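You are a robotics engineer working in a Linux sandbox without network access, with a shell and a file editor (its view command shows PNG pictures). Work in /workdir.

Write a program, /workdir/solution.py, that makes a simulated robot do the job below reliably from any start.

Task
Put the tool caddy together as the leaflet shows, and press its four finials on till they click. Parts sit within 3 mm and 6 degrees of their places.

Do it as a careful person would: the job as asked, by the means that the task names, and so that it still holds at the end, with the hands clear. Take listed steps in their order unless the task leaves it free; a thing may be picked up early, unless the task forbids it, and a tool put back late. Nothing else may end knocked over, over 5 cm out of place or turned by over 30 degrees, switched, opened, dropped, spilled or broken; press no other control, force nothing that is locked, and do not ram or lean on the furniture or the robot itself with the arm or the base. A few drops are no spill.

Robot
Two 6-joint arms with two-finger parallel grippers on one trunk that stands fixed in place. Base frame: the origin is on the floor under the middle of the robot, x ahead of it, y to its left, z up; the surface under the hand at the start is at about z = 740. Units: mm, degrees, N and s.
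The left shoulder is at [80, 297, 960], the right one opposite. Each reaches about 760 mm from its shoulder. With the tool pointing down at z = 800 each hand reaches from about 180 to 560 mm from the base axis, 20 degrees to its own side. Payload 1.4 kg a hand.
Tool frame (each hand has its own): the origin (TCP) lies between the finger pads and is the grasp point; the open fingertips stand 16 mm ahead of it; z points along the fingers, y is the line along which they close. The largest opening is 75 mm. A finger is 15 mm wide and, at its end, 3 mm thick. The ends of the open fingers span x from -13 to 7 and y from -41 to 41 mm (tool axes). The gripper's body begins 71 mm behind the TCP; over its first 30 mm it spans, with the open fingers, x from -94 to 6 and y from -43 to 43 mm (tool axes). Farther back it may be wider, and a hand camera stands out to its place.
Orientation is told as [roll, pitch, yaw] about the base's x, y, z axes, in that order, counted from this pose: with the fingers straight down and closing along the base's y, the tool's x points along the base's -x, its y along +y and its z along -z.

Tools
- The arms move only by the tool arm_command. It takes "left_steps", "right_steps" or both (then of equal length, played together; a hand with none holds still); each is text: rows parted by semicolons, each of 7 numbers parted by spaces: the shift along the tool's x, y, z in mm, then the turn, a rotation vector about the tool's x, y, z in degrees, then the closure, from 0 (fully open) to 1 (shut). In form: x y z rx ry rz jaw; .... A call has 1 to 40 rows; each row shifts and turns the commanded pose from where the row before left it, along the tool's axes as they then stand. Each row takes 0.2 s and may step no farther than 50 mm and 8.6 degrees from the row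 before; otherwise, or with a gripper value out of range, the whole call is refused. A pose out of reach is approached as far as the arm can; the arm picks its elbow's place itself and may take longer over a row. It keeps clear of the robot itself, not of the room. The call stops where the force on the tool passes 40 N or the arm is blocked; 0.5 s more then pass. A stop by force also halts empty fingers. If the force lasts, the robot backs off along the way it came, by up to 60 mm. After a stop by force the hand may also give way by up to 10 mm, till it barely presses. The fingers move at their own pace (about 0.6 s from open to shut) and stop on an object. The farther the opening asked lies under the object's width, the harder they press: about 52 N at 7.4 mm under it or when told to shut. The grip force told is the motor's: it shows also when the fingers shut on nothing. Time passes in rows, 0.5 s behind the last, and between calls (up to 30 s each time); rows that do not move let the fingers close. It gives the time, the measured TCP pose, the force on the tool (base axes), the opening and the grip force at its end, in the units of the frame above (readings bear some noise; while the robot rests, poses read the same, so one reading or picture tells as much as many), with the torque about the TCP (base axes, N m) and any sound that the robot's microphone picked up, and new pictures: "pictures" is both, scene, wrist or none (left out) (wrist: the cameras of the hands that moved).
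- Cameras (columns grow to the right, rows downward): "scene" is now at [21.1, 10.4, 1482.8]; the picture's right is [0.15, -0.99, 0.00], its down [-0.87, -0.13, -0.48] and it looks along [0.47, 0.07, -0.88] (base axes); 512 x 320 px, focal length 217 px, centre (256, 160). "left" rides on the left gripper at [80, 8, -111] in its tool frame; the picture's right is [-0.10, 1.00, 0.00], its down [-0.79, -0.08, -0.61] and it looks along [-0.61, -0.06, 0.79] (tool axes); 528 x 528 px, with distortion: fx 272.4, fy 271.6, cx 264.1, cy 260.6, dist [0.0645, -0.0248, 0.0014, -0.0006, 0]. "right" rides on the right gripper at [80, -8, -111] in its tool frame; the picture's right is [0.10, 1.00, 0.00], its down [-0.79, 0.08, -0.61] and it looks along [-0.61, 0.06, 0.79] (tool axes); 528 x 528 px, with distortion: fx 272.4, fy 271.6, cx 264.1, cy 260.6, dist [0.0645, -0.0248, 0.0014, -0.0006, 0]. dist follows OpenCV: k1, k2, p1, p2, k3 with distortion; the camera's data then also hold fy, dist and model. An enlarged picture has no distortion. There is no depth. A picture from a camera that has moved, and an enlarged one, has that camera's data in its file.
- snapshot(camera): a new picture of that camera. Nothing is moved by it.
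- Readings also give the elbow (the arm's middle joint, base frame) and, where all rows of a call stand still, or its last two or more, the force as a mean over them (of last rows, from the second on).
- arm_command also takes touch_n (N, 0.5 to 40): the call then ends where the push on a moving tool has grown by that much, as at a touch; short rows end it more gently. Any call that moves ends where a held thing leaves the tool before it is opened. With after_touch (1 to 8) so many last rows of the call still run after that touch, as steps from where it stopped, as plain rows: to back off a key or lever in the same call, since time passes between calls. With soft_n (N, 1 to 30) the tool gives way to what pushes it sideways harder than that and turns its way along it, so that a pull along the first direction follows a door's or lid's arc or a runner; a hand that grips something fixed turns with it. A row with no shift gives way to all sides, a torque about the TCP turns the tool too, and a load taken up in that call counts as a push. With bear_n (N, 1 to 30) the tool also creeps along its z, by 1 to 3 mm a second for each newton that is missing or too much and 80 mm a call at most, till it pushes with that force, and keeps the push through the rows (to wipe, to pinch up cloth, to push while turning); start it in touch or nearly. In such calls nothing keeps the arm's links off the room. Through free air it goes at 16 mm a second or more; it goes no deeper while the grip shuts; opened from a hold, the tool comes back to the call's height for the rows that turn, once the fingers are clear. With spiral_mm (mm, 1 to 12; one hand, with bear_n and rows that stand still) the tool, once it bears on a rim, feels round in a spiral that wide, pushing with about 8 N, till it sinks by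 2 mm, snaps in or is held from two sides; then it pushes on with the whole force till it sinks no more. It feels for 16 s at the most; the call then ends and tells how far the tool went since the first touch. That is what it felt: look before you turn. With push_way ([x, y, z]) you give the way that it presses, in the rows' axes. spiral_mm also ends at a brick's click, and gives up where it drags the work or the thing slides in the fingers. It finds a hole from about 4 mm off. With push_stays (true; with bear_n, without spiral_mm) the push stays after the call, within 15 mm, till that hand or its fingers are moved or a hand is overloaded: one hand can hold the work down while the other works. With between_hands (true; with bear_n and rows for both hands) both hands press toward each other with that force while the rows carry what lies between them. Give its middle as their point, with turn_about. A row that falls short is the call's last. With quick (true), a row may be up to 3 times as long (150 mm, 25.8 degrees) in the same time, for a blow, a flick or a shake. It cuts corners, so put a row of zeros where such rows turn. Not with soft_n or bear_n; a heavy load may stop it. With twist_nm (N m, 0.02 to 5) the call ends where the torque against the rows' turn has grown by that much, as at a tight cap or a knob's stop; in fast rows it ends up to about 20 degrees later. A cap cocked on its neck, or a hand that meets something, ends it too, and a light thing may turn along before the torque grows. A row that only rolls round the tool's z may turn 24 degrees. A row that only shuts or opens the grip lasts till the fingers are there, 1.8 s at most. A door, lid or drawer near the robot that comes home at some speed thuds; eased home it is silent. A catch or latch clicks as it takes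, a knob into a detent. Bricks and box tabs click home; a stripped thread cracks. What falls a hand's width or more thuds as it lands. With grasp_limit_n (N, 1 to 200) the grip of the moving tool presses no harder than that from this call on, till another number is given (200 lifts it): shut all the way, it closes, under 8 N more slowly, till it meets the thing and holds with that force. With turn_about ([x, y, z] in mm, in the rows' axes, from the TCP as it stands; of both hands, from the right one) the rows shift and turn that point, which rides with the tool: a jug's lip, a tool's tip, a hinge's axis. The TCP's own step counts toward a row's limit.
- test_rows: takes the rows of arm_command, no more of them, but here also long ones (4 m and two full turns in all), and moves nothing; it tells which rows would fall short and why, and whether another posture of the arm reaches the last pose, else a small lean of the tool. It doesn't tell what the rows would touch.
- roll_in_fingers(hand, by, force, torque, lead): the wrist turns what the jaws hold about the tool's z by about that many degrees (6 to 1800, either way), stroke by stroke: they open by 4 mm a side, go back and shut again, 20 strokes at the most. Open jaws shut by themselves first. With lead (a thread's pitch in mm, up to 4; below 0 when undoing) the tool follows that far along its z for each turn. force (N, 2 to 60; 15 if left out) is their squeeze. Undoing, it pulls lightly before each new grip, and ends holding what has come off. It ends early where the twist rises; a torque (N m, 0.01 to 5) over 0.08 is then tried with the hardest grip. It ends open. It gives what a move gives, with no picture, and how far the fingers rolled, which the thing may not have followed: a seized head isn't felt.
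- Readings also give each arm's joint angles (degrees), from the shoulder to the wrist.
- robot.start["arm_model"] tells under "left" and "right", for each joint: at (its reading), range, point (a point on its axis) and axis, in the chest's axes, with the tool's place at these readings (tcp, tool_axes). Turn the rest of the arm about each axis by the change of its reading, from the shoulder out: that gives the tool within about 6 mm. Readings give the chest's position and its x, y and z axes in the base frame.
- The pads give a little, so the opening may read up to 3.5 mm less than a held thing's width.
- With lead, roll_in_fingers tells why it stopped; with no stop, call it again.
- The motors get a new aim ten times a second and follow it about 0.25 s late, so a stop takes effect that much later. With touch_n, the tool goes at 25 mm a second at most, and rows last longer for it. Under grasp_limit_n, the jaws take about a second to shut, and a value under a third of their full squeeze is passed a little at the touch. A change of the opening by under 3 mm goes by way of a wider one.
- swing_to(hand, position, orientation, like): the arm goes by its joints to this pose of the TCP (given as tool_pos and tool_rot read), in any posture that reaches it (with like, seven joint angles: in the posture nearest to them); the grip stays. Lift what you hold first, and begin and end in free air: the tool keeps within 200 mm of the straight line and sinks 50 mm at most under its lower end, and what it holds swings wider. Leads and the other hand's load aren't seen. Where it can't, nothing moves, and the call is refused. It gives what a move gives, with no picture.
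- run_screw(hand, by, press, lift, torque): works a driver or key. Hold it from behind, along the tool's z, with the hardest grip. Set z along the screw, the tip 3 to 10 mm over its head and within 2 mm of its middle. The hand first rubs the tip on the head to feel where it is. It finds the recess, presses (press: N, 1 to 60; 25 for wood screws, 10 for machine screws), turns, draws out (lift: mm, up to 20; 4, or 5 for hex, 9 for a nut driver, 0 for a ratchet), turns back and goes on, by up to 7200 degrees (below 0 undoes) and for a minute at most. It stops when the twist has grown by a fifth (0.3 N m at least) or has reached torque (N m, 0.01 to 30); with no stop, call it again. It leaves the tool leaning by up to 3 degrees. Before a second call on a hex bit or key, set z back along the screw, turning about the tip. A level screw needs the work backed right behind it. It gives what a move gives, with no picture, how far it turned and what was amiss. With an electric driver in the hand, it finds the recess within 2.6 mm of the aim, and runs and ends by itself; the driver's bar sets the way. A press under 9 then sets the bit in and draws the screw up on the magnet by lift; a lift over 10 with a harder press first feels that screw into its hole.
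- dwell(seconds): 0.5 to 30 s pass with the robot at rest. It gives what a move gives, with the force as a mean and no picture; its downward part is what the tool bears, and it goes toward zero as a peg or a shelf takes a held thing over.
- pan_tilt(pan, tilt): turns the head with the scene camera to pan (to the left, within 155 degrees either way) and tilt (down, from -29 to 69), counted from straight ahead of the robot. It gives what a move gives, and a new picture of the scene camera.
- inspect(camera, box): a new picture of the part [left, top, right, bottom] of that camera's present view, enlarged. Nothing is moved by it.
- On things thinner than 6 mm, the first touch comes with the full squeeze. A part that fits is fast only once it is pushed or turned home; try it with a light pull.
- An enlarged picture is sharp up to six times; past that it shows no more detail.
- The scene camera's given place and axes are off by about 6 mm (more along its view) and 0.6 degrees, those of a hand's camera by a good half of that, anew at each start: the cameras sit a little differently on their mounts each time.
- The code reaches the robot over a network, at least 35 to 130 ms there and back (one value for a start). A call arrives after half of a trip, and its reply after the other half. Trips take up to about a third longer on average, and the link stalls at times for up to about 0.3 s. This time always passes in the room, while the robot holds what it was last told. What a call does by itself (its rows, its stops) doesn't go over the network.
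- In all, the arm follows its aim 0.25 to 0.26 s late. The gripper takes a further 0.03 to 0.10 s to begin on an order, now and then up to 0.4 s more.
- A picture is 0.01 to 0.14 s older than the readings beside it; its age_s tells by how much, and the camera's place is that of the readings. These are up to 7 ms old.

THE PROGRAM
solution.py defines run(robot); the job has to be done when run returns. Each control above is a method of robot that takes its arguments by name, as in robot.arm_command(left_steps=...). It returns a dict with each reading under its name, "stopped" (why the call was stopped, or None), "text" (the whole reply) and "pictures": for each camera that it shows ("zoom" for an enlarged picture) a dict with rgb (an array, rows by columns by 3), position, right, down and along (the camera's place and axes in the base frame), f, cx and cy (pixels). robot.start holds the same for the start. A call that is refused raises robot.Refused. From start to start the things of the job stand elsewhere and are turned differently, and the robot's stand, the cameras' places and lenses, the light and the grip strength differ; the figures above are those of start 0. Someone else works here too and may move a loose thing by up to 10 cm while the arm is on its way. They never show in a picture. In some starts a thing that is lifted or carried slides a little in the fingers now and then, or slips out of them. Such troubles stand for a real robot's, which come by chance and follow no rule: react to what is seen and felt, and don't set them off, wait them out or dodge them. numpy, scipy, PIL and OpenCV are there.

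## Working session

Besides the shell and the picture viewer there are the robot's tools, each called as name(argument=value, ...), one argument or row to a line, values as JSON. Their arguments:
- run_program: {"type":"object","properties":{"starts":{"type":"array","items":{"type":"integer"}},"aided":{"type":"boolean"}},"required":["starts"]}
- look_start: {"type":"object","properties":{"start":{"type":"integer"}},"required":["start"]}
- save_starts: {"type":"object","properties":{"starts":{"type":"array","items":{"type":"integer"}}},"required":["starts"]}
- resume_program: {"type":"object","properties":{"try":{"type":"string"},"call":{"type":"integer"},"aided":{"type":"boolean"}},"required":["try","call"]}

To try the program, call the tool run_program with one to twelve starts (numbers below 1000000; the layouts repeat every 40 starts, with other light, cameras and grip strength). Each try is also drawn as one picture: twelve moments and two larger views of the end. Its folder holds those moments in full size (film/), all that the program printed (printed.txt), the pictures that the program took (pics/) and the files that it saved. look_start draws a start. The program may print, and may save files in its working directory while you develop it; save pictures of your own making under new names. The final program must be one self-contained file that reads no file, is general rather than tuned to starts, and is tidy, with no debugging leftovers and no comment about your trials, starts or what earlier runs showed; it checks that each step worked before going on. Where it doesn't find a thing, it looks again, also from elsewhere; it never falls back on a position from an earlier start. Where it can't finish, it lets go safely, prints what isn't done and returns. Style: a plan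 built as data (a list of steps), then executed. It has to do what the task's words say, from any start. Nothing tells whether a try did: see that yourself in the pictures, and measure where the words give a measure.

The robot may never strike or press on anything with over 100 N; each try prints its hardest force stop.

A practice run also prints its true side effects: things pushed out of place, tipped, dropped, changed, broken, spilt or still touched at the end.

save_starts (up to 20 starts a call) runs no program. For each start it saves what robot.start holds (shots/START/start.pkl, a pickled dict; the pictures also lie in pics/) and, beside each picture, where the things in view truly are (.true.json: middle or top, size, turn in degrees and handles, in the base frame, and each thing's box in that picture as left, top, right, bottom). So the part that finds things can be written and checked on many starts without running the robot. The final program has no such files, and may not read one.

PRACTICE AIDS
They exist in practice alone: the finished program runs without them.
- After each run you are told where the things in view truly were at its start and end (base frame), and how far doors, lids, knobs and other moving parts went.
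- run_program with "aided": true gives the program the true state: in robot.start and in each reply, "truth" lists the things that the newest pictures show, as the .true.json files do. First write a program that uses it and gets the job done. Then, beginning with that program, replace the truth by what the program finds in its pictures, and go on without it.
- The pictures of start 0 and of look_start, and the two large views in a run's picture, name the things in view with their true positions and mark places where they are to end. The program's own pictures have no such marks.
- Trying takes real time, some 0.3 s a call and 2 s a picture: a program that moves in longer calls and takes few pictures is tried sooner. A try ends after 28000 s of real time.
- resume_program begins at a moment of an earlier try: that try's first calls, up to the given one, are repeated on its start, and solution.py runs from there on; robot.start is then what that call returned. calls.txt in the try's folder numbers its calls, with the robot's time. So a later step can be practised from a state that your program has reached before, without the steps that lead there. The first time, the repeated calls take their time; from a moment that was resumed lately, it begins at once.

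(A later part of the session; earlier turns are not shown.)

```bash
cd /workdir && cat src/a_math.py src/b_shapes.py
```

```text
import contextlib
import dataclasses
import functools
import itertools

import cv2
import numpy as np
from scipy.spatial import ConvexHull, cKDTree
from scipy.spatial.transform import Rotation

# ----------------------------------------------------------------------------
# Poses (4 x 4, mm and degrees) and the arm's kinematics
# ----------------------------------------------------------------------------

TABLE_Z = 740.0
DOWN = np.diag([-1.0, 1.0, -1.0])
SIDE = {"left": 1, "right": -1}
JOINT_LOW = np.array([-148.0, -88.0, 20.0, -88.0, 2.0, -118.0])
JOINT_HIGH = np.array([173.0, 118.0, 175.0, 88.0, 178.0, 118.0])
UPPER_ARM, FOREARM, WRIST_LINK = 264.0, np.array([245.0, 0.0, 60.0]), 74.0
TCP_FROM_WRIST = np.array([44.0, 0.0, 166.3])
inv = np.linalg.inv
norm = np.linalg.norm


def turn(vector):
    return cv2.Rodrigues(np.radians(np.asarray(vector, float)))[0]


def turn_of(matrix):
    return Rotation.from_matrix(matrix[:3, :3]).as_rotvec(degrees=True)


def pose(place=(0, 0, 0), axes=np.eye(3)):
    result = np.eye(4)
    result[:3, :3], result[:3, 3] = axes, place
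    return result


def shift(x=0.0, y=0.0, z=0.0):
    return pose((x, y, z))


def flat(x, y, z, yaw):
    return pose((x, y, z), turn((0, 0, yaw)))


def spin(x=0.0, y=0.0, z=0.0):
    return pose(axes=turn((x, y, z)))


def yaw_of(frame):
    return np.degrees(np.arctan2(frame[1, 0] - frame[0, 1], frame[0, 0] + frame[1, 1]))


def tilt_of(frame):
    return np.degrees(np.arccos(np.clip(frame[2, 2], -1, 1)))


def wrap(angle, period=360.0):
    return (angle + period / 2) % period - period / 2


def carry(frame, points):
    return np.asarray(points, float) @ frame[:3, :3].T + frame[:3, 3]


def blend(start, end, share):
    twist = turn_of(start[:3, :3].T @ end[:3, :3])
    return pose(start[:3, 3] + share * (end[:3, 3] - start[:3, 3]), start[:3, :3] @ turn(share * twist))


def tool_pose(place, roll_pitch_yaw=(0, 0, 0)):
    return pose(place, Rotation.from_euler("xyz", roll_pitch_yaw, degrees=True).as_matrix() @ DOWN)


def joint_frames(arm, q):
    """The frames behind each of the six joints, and the tool's."""
    s = SIDE[arm]
    links = [pose((60, 300 * s, 960), turn((0, 0, -s * q[0]))), pose((20, 0, 0), turn((0, q[1], 0))),
             pose((0, 0, UPPER_ARM), turn((0, q[2] - 90, 0))), pose(FOREARM, turn((0, q[3] - 90, 0))),
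             pose((0, 0, -WRIST_LINK), turn((s * (q[4] - 90), 0, 0))), spin(z=s * q[5]),
             pose(DOWN @ TCP_FROM_WRIST, DOWN)]
    return list(itertools.accumulate(links, np.matmul))


def forward(arm, q):
    return joint_frames(arm, q)[-1]


def inverse(arm, tool, longest=2000.0):
    """Joint angles for one tool pose or many, elbow up; a pose is drawn in till the arm is at most `longest`."""
    s = SIDE[arm]
    x, y, z = np.moveaxis(tool[..., :3, 3] - tool[..., :3, :3] @ TCP_FROM_WRIST - (60, 300 * s, 960), -1, 0)
    azimuth = np.arctan2(y, x)
    cos, sin = np.cos(azimuth), np.sin(azimuth)
    across = [cos * tool[..., 1, k] - sin * tool[..., 0, k] for k in range(3)]
    pitch = np.arctan2(-cos * tool[..., 0, 2] - sin * tool[..., 1, 2], -tool[..., 2, 2])
    roll, yaw = np.arcsin(np.clip(across[2], -1, 1)), np.arctan2(-across[0], across[1])
    out, up = np.hypot(x, y) - 20 + WRIST_LINK * np.sin(pitch), z + WRIST_LINK * np.cos(pitch)
    out = np.minimum(out, np.sqrt(np.maximum(longest ** 2 - up ** 2, 0)))
    a, b, c = UPPER_ARM, norm(FOREARM), np.hypot(out, up)
    q2 = np.arctan2(out, up) - np.arccos(np.clip((a * a + c * c - b * b) / (2 * a * c), -1, 1))
    q3 = np.arccos(np.clip((c * c - a * a - b * b) / (2 * a * b), -1, 1)) + np.arctan2(FOREARM[2], FOREARM[0])
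    return np.degrees(np.stack([-s * azimuth, q2, q3, pitch + np.pi - q2 - q3, np.pi / 2 + s * roll, s * yaw], -1))


def joint_room(q):
    """Degrees left to the nearest joint limit; 2 mm that the arm can still stretch count as one."""
    length = (UPPER_ARM + norm(FOREARM)) * np.cos(np.radians(q[..., 2] - 13.8) / 2)
    return np.minimum(np.minimum(q - JOINT_LOW, JOINT_HIGH - q).min(-1), (514 - length) / 2)
# ----------------------------------------------------------------------------
# The shapes of the parts
# ----------------------------------------------------------------------------

POST_X, POST_Y, SLOT_X = 83.0, 53.0, 28.0


class Shape:
    """A rigid thing: convex blocks that hide what lies behind them, and edges to look for."""

    def __init__(self, blocks, edges=(), rounds=(), halo=0.0):
        self.blocks = [np.array(block, float) for block in blocks]
        hulls = [ConvexHull(block) for block in self.blocks]
        planes = [np.unique(hull.equations.round(6), axis=0) for hull in hulls]
        most = max(map(len, planes))
        planes = np.array([p[np.arange(most) % len(p)] for p in planes])
        self.normals, self.offsets, self.halo = planes[..., :3], -planes[..., 3], halo
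        self.edges = np.array(edges, float).reshape(-1, 2, 3)
        self.rounds = rounds
        self.corners = np.concatenate(self.blocks)
        self.middle = (self.corners.min(0) + self.corners.max(0)) / 2
        self.radius = norm(self.corners - self.middle, axis=1).max()
        wire = np.concatenate([np.linspace(a, b, int(norm(b - a) / (6 + self.radius / 25)) + 2)
                               for hull in hulls for face in hull.simplices for a, b in loop(hull.points[face])])
        self.wire = wire[np.unique((wire / 4).round(), axis=0, return_index=True)[1]]

    def distance(self, points):
        """How far points (in the shape's own frame) lie outside it, at least."""
        heights = (self.normals.reshape(-1, 3) @ points.T).reshape(self.offsets.shape + (-1,))
        return (heights - self.offsets[..., None]).max(1).min(0)

    def edges_from(self, eye):
        """The straight edges, and the outlines of the turned pieces (lists of radius, height) seen from the eye."""
        edges = [self.edges]
        for profile in self.rounds:
            points = turned(profile, 48)
            along = points.mean(0) - eye
            across = np.linalg.svd(along[None])[2][1:]
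            outline = points[ConvexHull((points - eye) @ across.T / ((points - eye) @ along)[:, None]).vertices]
            kept = [outline[0]]
            for point in outline[1:]:
                if norm(point - kept[-1]) > profile[0][0] / 4:
                    kept.append(point)
            edges.append(loop(kept))
        return np.concatenate(edges)


def box(x0, x1, y0, y1, z0, z1):
    return list(itertools.product((x0, x1), (y0, y1), (z0, z1)))


def rectangle(x0, x1, y0, y1):
    return [(x0, y0), (x1, y0), (x1, y1), (x0, y1)]


def loop(points):
    return list(zip(points, list(points[1:]) + list(points[:1])))


def upright(outline, z0, z1):
    """The edges of an outline in x and y, drawn up along z."""
    low, high = ([(x, y, z) for x, y in outline] for z in (z0, z1))
    return loop(low) + loop(high) + list(zip(low, high))


def turned(profile, sides):
    angles = np.arange(sides) * 2 * np.pi / sides
    return np.array([(r * np.cos(a), r * np.sin(a), z) for r, z in profile for a in angles])


def make_base():
    """Its origin is the middle of its top."""
    edges = upright(rectangle(-102, 102, -72, 72), -16, 0)
    for x, y in itertools.product((-POST_X, POST_X), (-POST_Y, POST_Y)):
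        edges += loop([(a, b, 0) for a, b in rectangle(x - 7.5, x + 7.5, y - 7.5, y + 7.5)])
    for x in (-SLOT_X, SLOT_X):
        edges += loop([(a, b, 0) for a, b in rectangle(x - 3.75, x + 3.75, -50.75, 50.75)])
    return Shape([box(-102, 102, -72, 72, -16, 0)], edges)


def make_post(w=10.95, g=3.65, d=5, h=70, r=4, top=81):
    """Its origin is the middle of its shoulder; the grooves face +x and +y."""
    outline = [(-w, -w), (w, -w), (w, -g), (d, -g), (d, g), (w, g), (w, w), (g, w), (g, d), (-g, d), (-g, w), (-w, w)]
    dowel = [(r, h), (r, top - 1), (r - 1, top)]
    blocks = [box(-w, d, -w, d, 0, h), box(-w, w, -w, -g, 0, h), box(-w, -g, -w, w, 0, h), box(g, w, g, w, 0, h),
              turned(dowel, 8)]
    return Shape(blocks, upright(outline, 0, h), [dowel])


def make_board(outline, pieces, hole=()):
    """A 6 mm board from its outline and convex pieces in x and z; its origin is the middle of its lower edge."""
    edges = [edge for line in (outline, hole) for y in (-3, 3) for edge in loop([(x, y, z) for x, z in line])]
    edges += [((x, -3, z), (x, 3, z)) for x, z in outline]
    return Shape([[(x, y, z) for x, z in piece for y in (-3, 3)] for piece in pieces], edges)


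def mirrored(half):
    return half + [(-x, z) for x, z in half[::-1]]


def make_panel(half, height=69.9):
    return make_board(rectangle(-half, half, 0, height), [rectangle(-half, half, 0, height)])


def make_divider(half=49.4, height=61.8, n=3.65, floor=33, c=1.5):
    side = [(half, 0), (half, height), (n + c, height), (n, height - c)]
    sides = [[(s * x, z) for x, z in side + [(n, 0)]] for s in (1, -1)]
    return make_board(mirrored(side + [(n, floor)]), sides + [rectangle(-n, n, 0, floor)])


def make_handle(half=79, z1=70.3, x2=56.8, z2=110.9, x3=50.2, z3=118.3, x4=38.2, top=122, n=3.75, nz=27, hx=30.5, h0=84.7, h1=105):
    rim = [(half, 0), (half, z1), (x2, z2), (x3, z3), (x4, top)]
    foot = [(SLOT_X - n, 0), (SLOT_X - n, nz), (SLOT_X + n, nz), (SLOT_X + n, 0)]
    r, middle = (h1 - h0) / 2, (h1 + h0) / 2
    hole = [(hx + r * np.sin(a), middle - r * np.cos(a)) for a in np.linspace(0, np.pi, 7)]
    sides = [[(s * x, z) for x, z in rim[:4] + [(hx + r, z3), (hx + r, 0)]] for s in (1, -1)]
    middles = [rectangle(-hx - r, hx + r, nz, h0), rectangle(-x4, x4, h1, top), rectangle(n - SLOT_X, SLOT_X - n, 0, nz)]
    return make_board(mirrored(foot + rim), sides + middles, mirrored(hole))


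def make_rack(half_x, half_y):
    """Its origin is the middle of its top."""
    return Shape([box(-half_x, half_x, -half_y, half_y, -20, 0)],
                 upright(rectangle(-half_x, half_x, -half_y, half_y), -20, 0))


def make_finial():
    """Its origin is the middle of its foot."""
    bead = [(12.5, 0), (13, 1.5), (13, 7.8), (11, 8.5)]
    dome = [(11 * np.cos(a), 14 + 11 * np.sin(a)) for a in np.radians(np.arange(-30, 90, 12))]
    return Shape([turned(bead, 12) * (0.98, 0.98, 1), turned(dome[::2], 8) * (0.96, 0.96, 1)], (), [bead + dome])


@functools.cache
def make_hand(opening, whole=False):
    """The gripper in the tool's frame; the whole of it has the wrist and the camera too."""
    tip = [(x, t, 16) for x in (5.5, -6.5) for t in (0, 3)]
    knee = [(x, t, -13) for x in (5.5, -33) for t in (0, 8)]
    heel = [(x, t, -44) for x in (0, -66) for t in (2, 28)]
    root = [(x, t, -71) for x in (0, -90) for t in (2, 32)]
    fingers = [[(x, s * (opening / 2 + t), z) for x, t, z in a + b]
               for s in (1, -1) for a, b in ((tip, knee), (knee, heel), (heel, root))]
    rest = [box(-80, -8, -40, 40, -250, -101), box(-8, 100, -26, 26, -150, -93)] if whole else []
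    return Shape(fingers + [box(-94, 6, -50, 50, -101, -64)] + rest, halo=0.8)


def make_open_fingers():
    """The edges of the open fingers that the hand's own camera sees."""
    lines = [[(5.23, 2.95, 14.78), (5.48, 7.84, -13.33), (-0.46, 27.95, -44.22)], [(5.23, -0.3, 15.18), (5.23, 3.25, 15.18)],
             [(-6.74, 0, 13.64), (-18.0, 0, 1.23), (-57.22, 3.3, -37.65)]]
    lines = [[(x, s * (37.5 + t), z) for x, t, z in line] for line in lines for s in (1, -1)]
    return Shape([box(-94, 6, -50, 50, -101, -64)], [pair for line in lines for pair in zip(line, line[1:])])


def clearance(mine, solids, enough=30.0):
    """The least distance between some solids, each a (shape, pose), and others; `enough` if it is more."""
    least = enough
    for (a, at_a), (b, at_b) in itertools.product(mine, solids):
        if norm(carry(at_a, a.middle) - carry(at_b, b.middle)) < a.radius + b.radius + least:
            between = inv(at_b) @ at_a
            for shape, points in ((b, carry(between, a.wire)), (a, carry(inv(between), b.wire))):
                points = points[norm(points - shape.middle, axis=1) < shape.radius + least]
                least = min(least, shape.distance(points).min()) if len(points) else least
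    return least
```

```bash
cd /workdir && cat src/c_vision.py src/d_belief.py
```

```text
# ----------------------------------------------------------------------------
# Fitting the parts' edges to pictures
# ----------------------------------------------------------------------------

GAMMA = 1.9


class View:
    """One picture with its camera; `frame` is where the camera is believed to be."""

    def __init__(self, picture):
        self.rgb = picture["rgb"].astype(np.float32)
        self.f = np.array([picture["f"], picture.get("fy", picture["f"])])
        self.centre = np.array([picture["cx"], picture["cy"]]) - 0.5
        self.dist = picture.get("dist")
        axes = np.array([picture["right"], picture["down"], picture["along"]]).T
        self.frame = pose(picture["position"], Rotation.from_matrix(axes).as_matrix())
        self.size = np.array(self.rgb.shape[1::-1])
        self.level = self.rgb / max(np.percentile(self.rgb.mean(2), 70), 30.0)
        self.light = cv2.GaussianBlur(self.level ** GAMMA, (0, 0), 0.6)
        self._strength = {}

    def pixels(self, points):
        local = (points - self.frame[:3, 3]) @ self.frame[:3, :3]
        xy = local[..., :2] / np.maximum(local[..., 2:], 1e-3)
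        if self.dist is not None:
            k1, k2, p1, p2 = self.dist[:4]
            x, y = xy[..., 0], xy[..., 1]
            r2 = np.minimum(x * x + y * y, 2.5)
            grow = 1 + r2 * (k1 + k2 * r2)
            xy = np.stack([x * grow + 2 * p1 * x * y + p2 * (r2 + 2 * x * x),
                           y * grow + 2 * p2 * x * y + p1 * (r2 + 2 * y * y)], -1)
        return xy * self.f + self.centre

    def on_level(self, pixels, z):
        """Where the rays through these pixels meet the level plane at height z."""
        xy = (np.asarray(pixels, float).reshape(-1, 2) - self.centre) / self.f
        if self.dist is not None:
            xy = cv2.undistortPoints(xy[:, None], np.eye(3), np.asarray(self.dist, float))[:, 0]
        rays = np.c_[xy, np.ones(len(xy))] @ self.frame[:3, :3].T
        return self.frame[:3, 3] + rays * ((z - self.frame[2, 3]) / np.minimum(rays[:, 2:], -1e-6))

    def inside(self, pixels, margin=3):
        return ((pixels >= margin) & (pixels <= self.size - 1 - margin)).all(-1)

    def colours(self, pixels):
        grid = np.ascontiguousarray(pixels.reshape(len(pixels), -1, 2), np.float32)
        found = cv2.remap(self.light, grid, None, cv2.INTER_CUBIC,
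                          borderMode=cv2.BORDER_REPLICATE)
        return found.reshape(pixels.shape[:-1] + (-1,))

    def strength(self, spread):
        """For eight directions, how much of an edge there is within `spread` pixels."""
        if 0 not in self._strength:
            soft = cv2.GaussianBlur(np.sqrt(self.level) * 110, (0, 0), 0.9)
            gx, gy = (cv2.Sobel(soft, cv2.CV_32F, dx, 1 - dx, scale=0.125) for dx in (1, 0))
            xx, xy, yy = (gx * gx).sum(2), (gx * gy).sum(2), (gy * gy).sum(2)
            maps = [np.sqrt(np.maximum(xx * c * c + 2 * xy * c * s + yy * s * s, 0))
                    for c, s in ((np.cos(a), np.sin(a)) for a in np.arange(8) * np.pi / 8)]
            maps = [np.maximum(maps[k] - 1.5 * maps[(k + 4) % 8], 0) ** 2 for k in range(8)]
            self._strength[0] = [(m / (m + 12.0)).astype(np.float32) for m in maps]
        if spread not in self._strength:
            disc = cv2.getStructuringElement(cv2.MORPH_ELLIPSE, (2 * int(spread / 2 + 0.5) + 1,) * 2)
            maps = np.array([cv2.GaussianBlur(cv2.dilate(m, disc), (0, 0), spread / 2) for m in self._strength[0]])
            maps[:, [0, -1]] = maps[:, :, [0, -1]] = 0.15
            self._strength[spread] = maps
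        return self._strength[spread]


def hidden(eye, points, things, grow=-0.12):
    """Which points lie behind any of the things, each a (shape, pose), seen from the eye."""
    result = np.zeros(len(points), bool)
    for shape, frame in things:
        back = inv(frame)
        start, rays = carry(back, eye), (points - eye) @ frame[:3, :3]
        gap = shape.offsets + grow + shape.halo - shape.normals @ start
        rate = (rays @ shape.normals.reshape(-1, 3).T).reshape((len(points),) + gap.shape)
        share = gap / np.where(np.abs(rate) < 1e-9, 1e-9, rate)
        enter = np.where(rate < 0, share, 0.0).max(2)
        leave = np.where(rate >= 0, share, 1.0).min(2)
        result |= (enter < np.minimum(leave, 1.0)).any(1)
    return result


def edge_samples(view, things, others):
    """Points on the visible edges of the things (the closer, the shorter an edge), with their pixel normals."""
    eye = view.frame[:3, 3]
    points, ways = [], []
    for shape, frame in things:
        ends = carry(frame, shape.edges_from(carry(inv(frame), eye)))
        span = ends[:, 1] - ends[:, 0]
        length = np.minimum(norm(np.diff(view.pixels(ends), axis=1)[:, 0], axis=1), 1500)
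        spacing = np.maximum(length ** 0.8 / 6, 1.0)
        count = np.maximum(((length - 2) / spacing).astype(int), length > 2.5)
        edge = np.repeat(np.arange(len(ends)), count)
        rank = np.arange(len(edge)) - np.repeat(np.cumsum(count) - count, count)
        share = 0.5 + (rank - (count[edge] - 1) / 2) * spacing[edge] / length[edge]
        points.append(ends[edge, 0] + span[edge] * share[:, None])
        ways.append(span[edge] / norm(span[edge], axis=1, keepdims=True))
    points, ways = np.concatenate(points), np.concatenate(ways)
    keep = view.inside(view.pixels(points), 4) & ((points - eye) @ view.frame[:3, 2] > 20)
    points, ways = points[keep], ways[keep]
    keep = ~hidden(eye, points, list(things) + list(others))
    points, ways = points[keep], ways[keep]
    along = view.pixels(points + 0.1 * ways) - view.pixels(points)
    along /= np.maximum(norm(along, axis=1, keepdims=True), 1e-9)
    return points, along[:, ::-1] * (1, -1)


def twists_of(frame):
    """The motions along a frame's axes by 1 mm, and about them by 1 degree, as columns of (shift, turn)."""
    axes = np.radians(frame[:3, :3])
    return np.block([[frame[:3, :3], np.cross(frame[:3, 3], axes.T).T], [np.zeros((3, 3)), axes]])


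def motions(twists):
    """Rigid motions for rows of (shift, turn in radians) about the origin."""
    v, w = twists[:, :3], twists[:, 3:]
    angle = np.maximum(norm(w, axis=1, keepdims=True), 1e-9)
    result = np.tile(np.eye(4), (len(twists), 1, 1))
    result[:, :3, :3] = Rotation.from_rotvec(w).as_matrix()
    result[:, :3, 3] = (v + (1 - np.cos(angle)) / angle ** 2 * np.cross(w, v)
                        + (angle - np.sin(angle)) / angle ** 3 * np.cross(w, np.cross(w, v)))
    return result


def pixel_rates(view, points, normals, basis):
    """Pixels across each edge for one unit of each free motion."""
    step = 1e-3 * (basis[:3].T[:, None] + np.cross(basis[3:].T[:, None], points))
    return ((view.pixels(points + step) - view.pixels(points)) * normals).sum(-1).T * 1e3


def edge_offsets(view, points, normals, reach):
    """How far off each point the picture shows an edge (sub-pixel), and how clear that edge is."""
    across = np.arange(-reach - 1.5, reach + 1.51, 0.5)
    centres = view.pixels(points)[:, None] + normals[:, None] * across[:, None]
    along = (normals[:, ::-1] * (1, -1))[:, None]
    profile = sum(view.colours(centres + k * along) for k in (-1.0, 0.0, 1.0)) / 3
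    slope = norm(profile[:, 2:] - profile[:, :-2], axis=2)
    level = np.maximum(profile[:, 1:-1], 0.004) ** (1 / GAMMA)
    contrast = 110 * norm(level[:, 2:] - level[:, :-2], axis=2)
    across = across[2:-2]
    left, middle, right = slope[:, :-2], slope[:, 1:-1], slope[:, 2:]
    clear = contrast ** 2 / (contrast ** 2 + 6.0 ** 2)
    merit = ((middle >= left) & (middle > right)) * clear * contrast ** 0.25 / (1 + (across / (0.5 * reach)) ** 2)
    pick = np.arange(len(points)), merit.argmax(1)
    bend = np.minimum(left[pick] - 2 * middle[pick] + right[pick], -1e-6)
    offset = across[pick[1]] + np.clip(0.25 * (left[pick] - right[pick]) / bend, -0.25, 0.25)
    return offset, clear[pick] * (merit[pick] > 0)


@dataclasses.dataclass
class Sight:
    """A view, what else may hide the things in it, and the motions that they may have before its camera."""
    view: View
    others: list
    basis: np.ndarray

    def motion(self, amounts):
        return motions((self.basis @ amounts)[None])[0]


@dataclasses.dataclass
class Fit:
    """How much of each motion brings the things onto the pictures, how sure that is, and how well they match."""
    amounts: np.ndarray = None
    spread: np.ndarray = None
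    score: float = 0.0


def refine(sights, things, amounts, reaches=(4, 3, 2, 2)):
    """Robust least squares on the edges."""
    for reach in reaches:
        rates, offsets, weights = [], [], []
        for sight in sights:
            moved = [(shape, sight.motion(amounts) @ frame) for shape, frame in things]
            points, normals = edge_samples(sight.view, moved, sight.others)
            if len(points):
                offset, clear = edge_offsets(sight.view, points, normals, reach)
                rates.append(pixel_rates(sight.view, points, normals, sight.basis))
                offsets.append(offset)
                weights.append(clear)
        if sum(map(len, offsets)) < 8:
            return Fit(amounts)
        rates, offsets, clear = np.concatenate(rates), np.concatenate(offsets), np.concatenate(weights)
        step = np.zeros(len(amounts))
        for width in np.geomspace(reach / 2, max(reach / 6, 0.4), 6):
            weight = 2.0 * clear / (1 + ((offsets - rates @ step) / width) ** 2) ** 2
            information = rates.T @ (rates * weight[:, None]) + np.eye(len(amounts))
            step = np.linalg.solve(information, rates.T @ (weight * offsets) - amounts)
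        amounts = amounts + step
    return Fit(amounts, inv(information), float(np.mean(clear * np.exp(-0.5 * ((offsets - rates @ step) / 0.7) ** 2))))


def fit_things(sights, things, draws=2500, finalists=3):
    """Searches the free motions for the best match of the things' edges, coarse to fine."""
    random = np.random.default_rng(0)
    samples, rates = [], []
    for sight in sights:
        points, normals = edge_samples(sight.view, things, sight.others)
        if len(points):
            keep = random.permutation(len(points))[:160 // min(len(sights), 2)]
            points, normals = points[keep], normals[keep]
            bins = np.round(np.arctan2(normals[:, 1], normals[:, 0]) / (np.pi / 8)).astype(int) % 8
            samples.append((sight, points, bins))
            rates.append(pixel_rates(sight.view, points, normals, sight.basis))
    if sum(map(len, rates)) < 8:
        return Fit()
    rates = np.concatenate(rates)
    power, modes = np.linalg.eigh(rates.T @ rates / len(rates))
    power, size = np.maximum(power, 1e-9), len(power)

    def merit(amounts, spread):
        total = 0.0
        for sight, points, bins in samples:
            moves = motions(amounts @ sight.basis.T)
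            at = sight.view.pixels(points @ moves[:, :3, :3].transpose(0, 2, 1) + moves[:, None, :3, 3])
            at = np.clip(np.round(at), 0, sight.view.size - 1).astype(int)
            total = total + sight.view.strength(spread)[bins, at[..., 1], at[..., 0]].sum(1)
        return total / len(rates) - 0.003 * (amounts ** 2).sum(1)

    def best_apart(amounts, spread, count):
        amounts = amounts[np.argsort(-merit(amounts, spread))[:count * 25]]
        seen, chosen = amounts @ modes * np.sqrt(power), [0]
        for k in range(1, len(amounts)):
            if len(chosen) < count and norm(seen[chosen] - seen[k], axis=1).min() > spread:
                chosen.append(k)
        return amounts[chosen]

    spreads = [s for s in (12, 6, 3) if s < np.sqrt(power.max()) * 0.9] + [1.5]
    pool = np.vstack([np.zeros(size), random.normal(size=(draws, size)) * 1.2])
    for spread in spreads:
        for count, scale in ((30, 0.7), (10, 0.4)):
            pool = best_apart(pool, spread, count)
            jitter = random.normal(size=(count * 40, size)) / np.sqrt(2 + power / (scale * spread) ** 2) @ modes.T
            pool = np.vstack([pool, pool[np.arange(len(jitter)) % len(pool)] + jitter])
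    fits = [refine(sights, things, start) for start in best_apart(pool, 1.5, finalists)]
    return max(fits, key=lambda fit: fit.score - 0.003 * (fit.amounts ** 2).sum())
# ----------------------------------------------------------------------------
# What is believed about the arms, the cameras and the things, and how firmly
# ----------------------------------------------------------------------------

class Belief:
    """A Kalman filter over keyed blocks of numbers."""

    def __init__(self):
        self.slots, self.mean, self.spread = {}, np.zeros(0), np.zeros((0, 0))

    def __getitem__(self, key):
        return self.mean[self.slots[key]]

    def save(self):
        return self.mean.copy(), self.spread.copy()

    def restore(self, saved):
        self.mean, self.spread = (array.copy() for array in saved)

    def start(self, key, doubt, mean=0.0):
        if key not in self.slots:
            self.slots[key] = len(self.mean) + np.arange(len(doubt))
            self.mean, self.spread = np.pad(self.mean, (0, len(doubt))), np.pad(self.spread, (0, len(doubt)))
        self.loosen(key, doubt, keep=0.0)
        self.mean[self.slots[key]] = mean

    def loosen(self, key, doubt, keep=1.0):
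        at = self.slots[key]
        keep = np.broadcast_to(keep, at.shape)
        self.mean[at] *= keep
        self.spread[at] *= keep[:, None]
        self.spread[:, at] *= keep
        self.spread[at, at] += np.square(doubt)

    def freedom(self, cameras, body):
        """The motions that a body may have before each camera, and how the belief follows each of them."""
        at = np.concatenate([self.slots[key] for key in dict.fromkeys(sum((each.keys() for each in cameras), body.keys()))])
        backs, rates = [inv(body.frame()) @ camera.frame() for camera in cameras], []
        for k in at:
            self.mean[k] += 0.01
            changes = [back @ inv(camera.frame()) @ body.frame() for back, camera in zip(backs, cameras)]
            self.mean[k] -= 0.01
            rates.append(100 * np.ravel([(change[:3, 3], turn_of(change)) for change in changes]))
        rates, least = np.array(rates), np.diag(([0.04] * 3 + [0.02] * 3) * len(cameras)) ** 2
        root = np.linalg.cholesky(rates.T @ self.spread[np.ix_(at, at)] @ rates + least)
        return twists_of(body.frame()) @ root.reshape(len(cameras), 6, -1), self.spread[:, at] @ rates @ inv(root).T

    def learn(self, gain, amounts, spread=None):
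        self.mean += gain @ amounts
        if spread is not None:
            self.spread -= gain @ (np.eye(len(amounts)) - spread) @ gain.T


class Body:
    """A thing or a camera. It sits at `seat` on its holder, give or take a slack that the belief keeps."""

    def __init__(self, belief, name, shape=None, kind=None):
        self.belief, self.name, self.shape, self.kind = belief, name, shape, kind
        self.holder, self.seat, self.fitted = None, None, False

    def put(self, holder, seat, doubt, pivot=(0, 0, 0)):
        self.holder, self.seat, self.pivot = holder, seat, np.array(pivot)
        self.belief.start(self, doubt)

    def loosen(self, doubt):
        self.belief.loosen(self, doubt)

    def local(self):
        moved, axes = self.belief[self][:3], turn(self.belief[self][3:])
        return self.seat @ pose(moved + self.pivot - axes @ self.pivot, axes)

    def frame(self):
        return self.holder.frame() @ self.local() if self.holder else self.local()

    def keys(self):
        return [self] + (self.holder.keys() if self.holder else [])

    def solid(self):
        return self.shape, self.frame()


def on_table(shift_mm, turn_deg):
    """The doubt about something that stands flat."""
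    return shift_mm, shift_mm, 0, 0, 0, turn_deg


def observe(looks, body, others, along=(), least=0.5, doubt=None):
    """Fits a body, and what goes along with it, to the views of each camera; learns if the fit is good. Gives its score."""
    belief, before = body.belief, body.belief.save()
    if doubt is not None:
        body.loosen(doubt)
    for first in (True, False):
        bases, gain = belief.freedom(looks, body)
        sights = []
        for camera, basis in zip(looks, bases):
            for view in looks[camera]:
                view.frame = camera.frame()
                sights.append(Sight(view, [other.solid() for other in others], basis))
        things = [thing.solid() for thing in (body, *along)]
        fit = fit_things(sights, things) if first else refine(sights, things, np.zeros(gain.shape[1]), (2, 2))
        if fit.score < least:
            belief.restore(before)
            break
        corners = carry(body.frame(), body.shape.corners)
        small = all(norm(carry(sight.motion(fit.amounts), corners) - corners, axis=1).max() < 2.5 for sight in sights)
        belief.learn(gain, fit.amounts, fit.spread if small or not first else None)
        if small:
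            break
    return fit.score
```

```bash
cd /workdir && cat src/e_arm.py src/f_ground.py
```

```text
# ----------------------------------------------------------------------------
# One arm: soft joints with friction, and readings that are somewhat off
# ----------------------------------------------------------------------------

FRICTION = np.array([0.45, 1.6, 1.1, 0.9, 0.8, 0.8])
STIFFNESS = np.array([1.4, 1.4, 1.4, 0.175, 0.175, 0.175])
JOINT_DOUBT = np.array([1.3, 1.8, 1.8, 2.6, 2.6, 2.8])
PLAY = np.array([0.15, 0.12, 0.12, 0.13, 0.14, 0.14])
ROW_MM, ROW_DEG, MOST_ROWS = 48.0, 8.3, 40
MOST_STRAIN, TOUCH_N = 25.0, 4.5
CLEAR_VIEW = np.array([-0.17, 0.0, 0.985])
WIDEST = 75.0
HAND_CORNERS = np.array(box(-94, 6, -50, 50, -101, -64) + box(96, 96, -24, 24, -127, -95) + [(0, 0, 16)])


def trunk_room(x, y, z):
    """How far points are from the plate in front of the robot and from the arms' feet."""
    return np.minimum(np.maximum(x - 174, z - 892), np.hypot(x - 60, np.abs(y) - 300) - 70)


class Trouble(Exception):
    """A step did not go as meant."""


class Arm:
    """Joint angles here are the motors' (`q` as read, `aim` as commanded); tool poses are true ones."""

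    def __init__(self, robot, belief, name):
        self.robot, self.belief, self.name = robot, belief, name
        self.q = self.aim = inverse(name, self.read_pose(robot.start))
        self.lags, self.way = np.array([FRICTION, -FRICTION]), np.ones(6)
        self.gap, self.clicked = WIDEST, False
        belief.start((name, "offset"), JOINT_DOUBT)
        belief.start((name, "play"), PLAY)
        belief.start((name, "flex"), (0.6, 0.6, 0.5, 0.4), (0.0, 0.0, 0.7, 0.7))
        self.camera, self.lens = Body(belief, name), View(robot.start["pictures"][name])
        self.camera.put(self, inv(self.read_pose(robot.start)) @ self.lens.frame, (3, 3, 3.5, 0.35, 0.35, 0.35))
        self.take(robot.start)

    def read_pose(self, reply):
        return tool_pose(reply[self.name + "_tool_pos"], reply[self.name + "_tool_rot"])

    def keys(self):
        return [(self.name, key) for key in ("offset", "play", "flex")]

    def error(self, q):
        """How far the joints truly stand from their readings: fixed offsets, play, and bending under weight."""
        offset, play, flex = (self.belief[key] for key in self.keys())
        weight = np.sin(np.radians([q[1] - 30, q[1] + q[2] - 14, q[1] + q[2] + q[3] - 180, q[4] - 90])) * (1, 1, -1, -1)
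        return offset + play + np.r_[0, flex * weight, 0]

    def frame(self, q=None):
        q = self.q if q is None else q
        return forward(self.name, q + self.error(q))

    def solid(self):
        return make_hand(round(self.opening)), self.frame()

    def joints(self, tool, longest=2000.0):
        true = inverse(self.name, tool, longest)
        return true - self.error(true - self.error(true))

    def near(self, tool):
        """The joint angles of an easy posture at or near a pose."""
        return np.clip(self.joints(tool, 500.0), JOINT_LOW + 3, JOINT_HIGH - 3)

    def room(self, tools):
        """How easily poses are reached, in degrees: within the joints' limits, and clear of the trunk."""
        q = inverse(self.name, tools) - self.belief[self.name, "offset"] * (1, 1, 0, 1, 1, 1)
        points = tools[..., :3, :3] @ HAND_CORNERS.T + tools[..., :3, 3:]
        return np.minimum(joint_room(q), trunk_room(*np.moveaxis(points, -2, 0)).min(-1) / 2)

    def moved_to(self, q):
        keep = np.exp(-np.abs(q - self.q) / 4.0)
        self.belief.loosen((self.name, "play"), np.hypot(PLAY * np.sqrt(1 - keep ** 2), 0.02), keep)
        self.q = q

    def take(self, reply):
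        self.reply, self.opening = reply, reply[self.name + "_opening"]
        self.clicked |= any(sound in str(reply.get("heard")) for sound in ("snap", "click"))
        self.moved_to(inverse(self.name, self.read_pose(reply)))

    def picture(self):
        return self.taken(View(self.robot.snapshot(camera=self.name)["pictures"][self.name]))

    def close_up(self, point, size):
        """An enlarged picture of so many pixels of the hand's view around a point."""
        self.lens.frame = self.camera.frame()
        corner = np.clip(self.lens.pixels(point) - size / 2, 0, self.lens.size - size).astype(int)
        return self.taken(View(self.robot.inspect(camera=self.name, box=np.r_[corner, corner + size].tolist())["pictures"]["zoom"]))

    def taken(self, view):
        self.moved_to(inverse(self.name, view.frame @ inv(self.camera.seat)))
        return view

    def aimed(self, tool, point):
        """A tool pose, turned till the hand's camera sees a point well clear of the fingers."""
        for _ in range(4):
            sight = point - (tool @ self.camera.seat)[:3, 3]
            axis = np.cross(tool[:3, :3] @ CLEAR_VIEW, sight / norm(sight))
            tool = pose(tool[:3, 3], turn(np.degrees(axis)) @ tool[:3, :3])
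        return tool

    def send(self, aims, gap=None, **options):
        """Commands one row for each set of joint angles (more where a step is too long)."""
        self.gap = self.gap if gap is None else gap
        jaw, rows = np.clip(1 - self.gap / WIDEST, 0, 1), []
        for aim in np.clip(aims, JOINT_LOW - (1, 1, 4, 1, 1, 1), JOINT_HIGH + 1):
            step = inv(forward(self.name, self.aim)) @ forward(self.name, aim)
            pieces = int(1.1 * max(norm(step[:3, 3]) / ROW_MM, norm(turn_of(step)) / ROW_DEG)) + 1
            path = [forward(self.name, q) for q in np.linspace(self.aim, aim, pieces + 1)]
            rows += [[*step[:3, 3], *turn_of(step), jaw] for step in map(np.matmul, map(inv, path), path[1:])]
            self.aim = aim
        for k in range(0, len(rows), MOST_ROWS):
            text = ";".join(" ".join(f"{value:.4f}" for value in row) for row in rows[k:k + MOST_ROWS])
            self.take(self.robot.arm_command(**{self.name + "_steps": text}, **options))
            short = [f"{key}: {value}" for key, value in self.reply.items() if "out of reach" in key]
            if self.reply["stopped"] or short:
                self.aim = self.q
                raise Trouble(f"the {self.name} arm was stopped ({self.reply['stopped'] or short[0]})")

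    def take_aim(self):
        """In free air: sets the command, which drifts and which a stop changes, to where the hand stands."""
        place = np.round(forward(self.name, self.q)[:3, 3], 1)
        angles = np.round(Rotation.from_matrix(forward(self.name, self.q)[:3, :3] @ DOWN).as_euler("xyz", degrees=True), 2)
        with contextlib.suppress(self.robot.Refused):
            self.take(self.robot.swing_to(hand=self.name, position=place.tolist(), orientation=angles.tolist()))
            self.aim = inverse(self.name, tool_pose(place, angles))

    def follow(self, path, gap=None, rest=1, free=True):
        """Goes through joint angles, each aim leading by as much as the joint lags when it turns that way."""
        aims = []
        start = farthest = turned_at = self.q
        for q in path:
            back = (q - farthest) * self.way < -0.08
            self.way, turned_at = np.where(back, -self.way, self.way), np.where(back, farthest, turned_at)
            farthest = self.way * np.maximum(q * self.way, farthest * self.way)
            aims.append(q + np.where(self.way > 0, *self.lags))
        self.send(aims + aims[-1:] * rest, gap)
        if free:
            error = np.clip(path[-1] - self.q, -0.9, 0.9)
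            driven = (np.abs(path[-1] - turned_at) > 0.2) & ((error * self.way > 0) | (np.abs(self.q - start) > 0.06))
            self.lags += 0.55 * error * driven * [self.way > 0, self.way < 0]

    def route(self, *stops):
        """Joint angles, row by row, from where the arm stands through these, easing in and out."""
        stops, sizes = [self.q, *stops], [0.0]
        for a, b in zip(stops, stops[1:]):
            step = inv(forward(self.name, a)) @ forward(self.name, b)
            sizes.append(sizes[-1] + max(norm(step[:3, 3]) / 28, norm(turn_of(step)) / 5.2, np.abs(b - a).max() / 5, 1))
        marks = sizes[-1] * (1 - np.cos(np.linspace(0, np.pi, int(sizes[-1]) + 4))) / 2
        return np.array([np.interp(marks, sizes, joint) for joint in np.transpose(stops)]).T

    def line(self, start, end, step):
        """Joint angles along a straight line of the tool, slowing down at its end."""
        count = int(max(norm(end[:3, 3] - start[:3, 3]) / step, norm(turn_of(inv(start) @ end)) / 3)) + 1
        shares = np.r_[np.arange(count), count - 0.5, count - 0.15, count] / count
        return [self.joints(blend(start, end, share)) for share in shares]

    def glide(self, tool, step):
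        self.follow(self.line(self.frame(), tool, step), free=False)

    def sink_to(self, tool):
        """Glides down to a pose, and on where friction alone leaves it short; tells how far above it the tool ends."""
        extra = np.zeros(6)
        for _ in range(3):
            self.follow([q + extra for q in self.line(self.frame(), tool, 7)], free=False)
            short = self.frame()[2, 3] - tool[2, 3]
            if not 2 < short < 12 or self.reply[self.name + "_ft_force"][2] > TOUCH_N:
                break
            extra += 0.8 * (self.joints(tool) - self.q)
        return short

    def settle(self, tool):
        """Comes down to a nearby pose with every joint turning one way, so that friction acts the same each time."""
        goal = self.joints(tool)
        run = self.joints(shift(z=-4) @ tool) - self.joints(shift(z=4) @ tool)
        run += np.where(run > -0.02, 0.35, -0.35)
        count = int(norm(self.frame(goal - run)[:3, 3] - self.frame()[:3, 3]) / 12) + 2
        self.follow(np.linspace(self.q, goal - run, count + 1)[1:])
        self.follow([goal - share * run for share in (1, 0.75, 0.5, 0.3, 0.15, 0.05, 0)])

    def rise(self, height, step=12.0):
        """Goes straight up, or as nearly so as the arm reaches."""
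        start, height = self.frame(), max(height, 0.0)
        tools = [shift(z=z) @ start for z in np.linspace(0, height, int(height / step) + 2)]
        self.follow([np.clip(self.joints(tool, 513.0), JOINT_LOW + 0.5, JOINT_HIGH - 0.5) for tool in tools], free=False)

    def haul(self, tool_at, length):
        """Drags a load along a way (a pose for each share of it), leading by as much more as the load needs."""
        marks = np.unique(np.minimum(np.r_[0, 8, 16, 26, 40:length + 25:25], length)) / length
        extra = np.zeros(6)
        for a, b in zip(marks, np.r_[marks[1:], 1]):
            self.follow([self.joints(tool_at(share)) + extra for share in np.linspace(a, b, 5)[1:]], rest=0, free=False)
            say('haul', b, self.joints(tool_at(b)) - self.q, (self.frame() - tool_at(b))[:3, 3], self.opening, self.reply[self.name + '_ft_force'])
            extra += 0.7 * (self.joints(tool_at(b)) - self.q)
            if self.opening < 1:
                raise Trouble("the load has slipped from the fingers")

    def push(self, force, point, rows=5):
        """Bears straight down at a point that rides with the tool."""
        tip = carry(inv(self.frame()), point)
        levers = np.degrees([carry(self.frame(self.q + 0.01 * unit), tip)[2] - point[2] for unit in np.eye(6)]) / 10
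        force = min(force, MOST_STRAIN / np.abs(levers / STIFFNESS).max())
        aim = self.q + self.lags.mean(0) - force * levers / STIFFNESS
        self.send(list(np.linspace(self.aim, aim, rows + 1)[1:]) + [aim])
        say('push', force, self.aim - self.q, self.reply[self.name + '_ft_force'], self.reply[self.name + '_ft_torque'], [k + ':' + str(v) for k, v in self.reply.items() if not k.startswith(('left', 'right', 'chest', 'head', 'truth', 'text', 'pictures', 'stopped'))])

    def ease(self):
        """Takes the strain off the joints."""
        self.send(list(np.linspace(self.aim, self.q + self.lags.mean(0), 4)[1:]))

    def grip(self, gap):
        self.send([self.aim], gap)
# ----------------------------------------------------------------------------
# Finding things roughly, by colour, on a map of the table
# ----------------------------------------------------------------------------

CELL = 2.5
MAP_LOW, MAP_HIGH = np.array([100.0, -650.0]), np.array([900.0, 650.0])


def disc(mm):
    return cv2.getStructuringElement(cv2.MORPH_ELLIPSE, (2 * round(mm / CELL / 2) + 1,) * 2)


def blobs(mask):
    """The connected pieces of a mask as arrays of cells, the largest first."""
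    count, labels, stats, _ = cv2.connectedComponentsWithStats(mask.astype(np.uint8))
    return [np.argwhere(labels == k) for k in (1 + np.argsort(-stats[1:, cv2.CC_STAT_AREA]))[:12]]


def filled(size, cells):
    mask = np.zeros(size, np.uint8)
    cv2.fillConvexPoly(mask, cv2.convexHull(np.round(cells[:, ::-1]).astype(np.int32)), 1)
    return mask > 0


class Ground:
    """Pictures from one place, laid onto the plane of the table as hues against the table's own."""

    def __init__(self, views):
        self.eye = views[0].frame[:3, 3]
        self.size = tuple(((MAP_HIGH - MAP_LOW) / CELL).astype(int))
        self.everywhere = points = np.dstack([*self.places(np.indices(self.size).T).T, np.full(self.size, TABLE_Z)])
        hue, self.seen = np.zeros(self.size + (2,), np.float32), np.zeros(self.size, bool)
        for view in views:
            pixels = view.pixels(points).astype(np.float32)
            inside = view.inside(pixels, -0.5) & ((points - self.eye) @ view.frame[:3, 2] > 50)
            colour = np.log(cv2.remap(cv2.GaussianBlur(view.rgb, (0, 0), 1.0), pixels, None, cv2.INTER_LINEAR,
                                      borderMode=cv2.BORDER_REPLICATE) + 4)
            hue[inside] = (colour[..., [0, 2]] - colour[..., [1]])[inside]
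            self.seen |= inside
        own = np.percentile(hue[self.seen], 25, axis=0)
        for _ in range(5):
            own = np.median(hue[self.seen & (norm(hue - own, axis=2) < 0.08)], axis=0)
        self.warmth = (hue - own)[..., 0]
        self.bare = self.seen & (self.warmth < 0.11) & ((hue - own).sum(2) < 0.095)

    @staticmethod
    def places(cells):
        return MAP_LOW + CELL * np.asarray(cells)

    def cells(self, points):
        """Where points show on the map."""
        rays = points - self.eye
        return ((self.eye + rays * (TABLE_Z - self.eye[2]) / np.minimum(rays[:, 2:], -1))[:, :2] - MAP_LOW) / CELL

    def cover(self, solids, grow=0.0):
        mask = np.zeros(self.size, np.uint8)
        for shape, frame in solids:
            for block in shape.blocks:
                cells = np.clip(np.round(self.cells(carry(frame, block))[:, ::-1]), -5000, 5000)
                cv2.fillConvexPoly(mask, cv2.convexHull(cells.astype(np.int32)), 1)
        return cv2.dilate(mask, disc(grow)) > 0

    def wide(self, mask):
        """The cells of the large pieces of a mask."""
        pieces = blobs(cv2.morphologyEx(mask.astype(np.uint8), cv2.MORPH_OPEN, disc(30)))
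        return [cells for cells in pieces if len(cells) * CELL ** 2 > 6000]

    def match(self, solids, near, yaws, unknown):
        """The best (score, pose) for each yaw of a group of solids, drawn as it would look at the place `near`."""
        picture = np.where(self.seen & ~unknown, 1.0 - 2.0 * self.bare, 0.0).astype(np.float32)
        found = []
        for yaw in yaws:
            inside = self.cover([(shape, flat(*near, 0, yaw) @ frame) for shape, frame in solids])
            ring = (cv2.distanceTransform((~inside).astype(np.uint8), cv2.DIST_L2, 3) < 18 / CELL) & ~inside
            centre = np.round((np.asarray(near) - MAP_LOW) / CELL).astype(int)
            span = np.vstack([np.argwhere(ring), centre])
            low, high = span.min(0), span.max(0) + 1
            pattern = (inside / inside.sum() - ring / ring.sum())[low[0]:high[0], low[1]:high[1]] / 2
            scores = cv2.filter2D(picture, -1, pattern.astype(np.float32), anchor=(centre - low)[::-1].tolist(),
                                  borderType=cv2.BORDER_CONSTANT)
            best = np.unravel_index(scores.argmax(), self.size)
            found.append((scores[best], flat(*self.places(best), 0, yaw)))
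        return sorted(found, key=lambda pair: -pair[0])

    def find(self, solids, unknown):
        """The likeliest (score, pose) of a group of solids, first one way round and then the other."""
        guesses = [self.match(solids, (450, y), range(0, 360, 20), unknown)[0] for y in (-280, 0, 280)]
        best = max(guesses, key=lambda pair: pair[0])[1]
        return [self.match(solids, np.clip(best[:2, 3], MAP_LOW + 1, MAP_HIGH - 3),
                           yaw_of(best) + flip + np.arange(-12, 13, 4), unknown)[0] for flip in (0, 180)]

    def finials(self, unknown):
        """The places of the red things of a finial's size."""
        red = cv2.morphologyEx(((self.warmth > 0.75) & ~unknown).astype(np.uint8), cv2.MORPH_OPEN, disc(6))
        shrink = 1 - 12 / (self.eye[2] - TABLE_Z)
        return [self.eye[:2] + shrink * (self.places(cells.mean(0)) - self.eye[:2])
                for cells in blobs(red) if 110 < len(cells) * (CELL * shrink) ** 2 < 1500]
```

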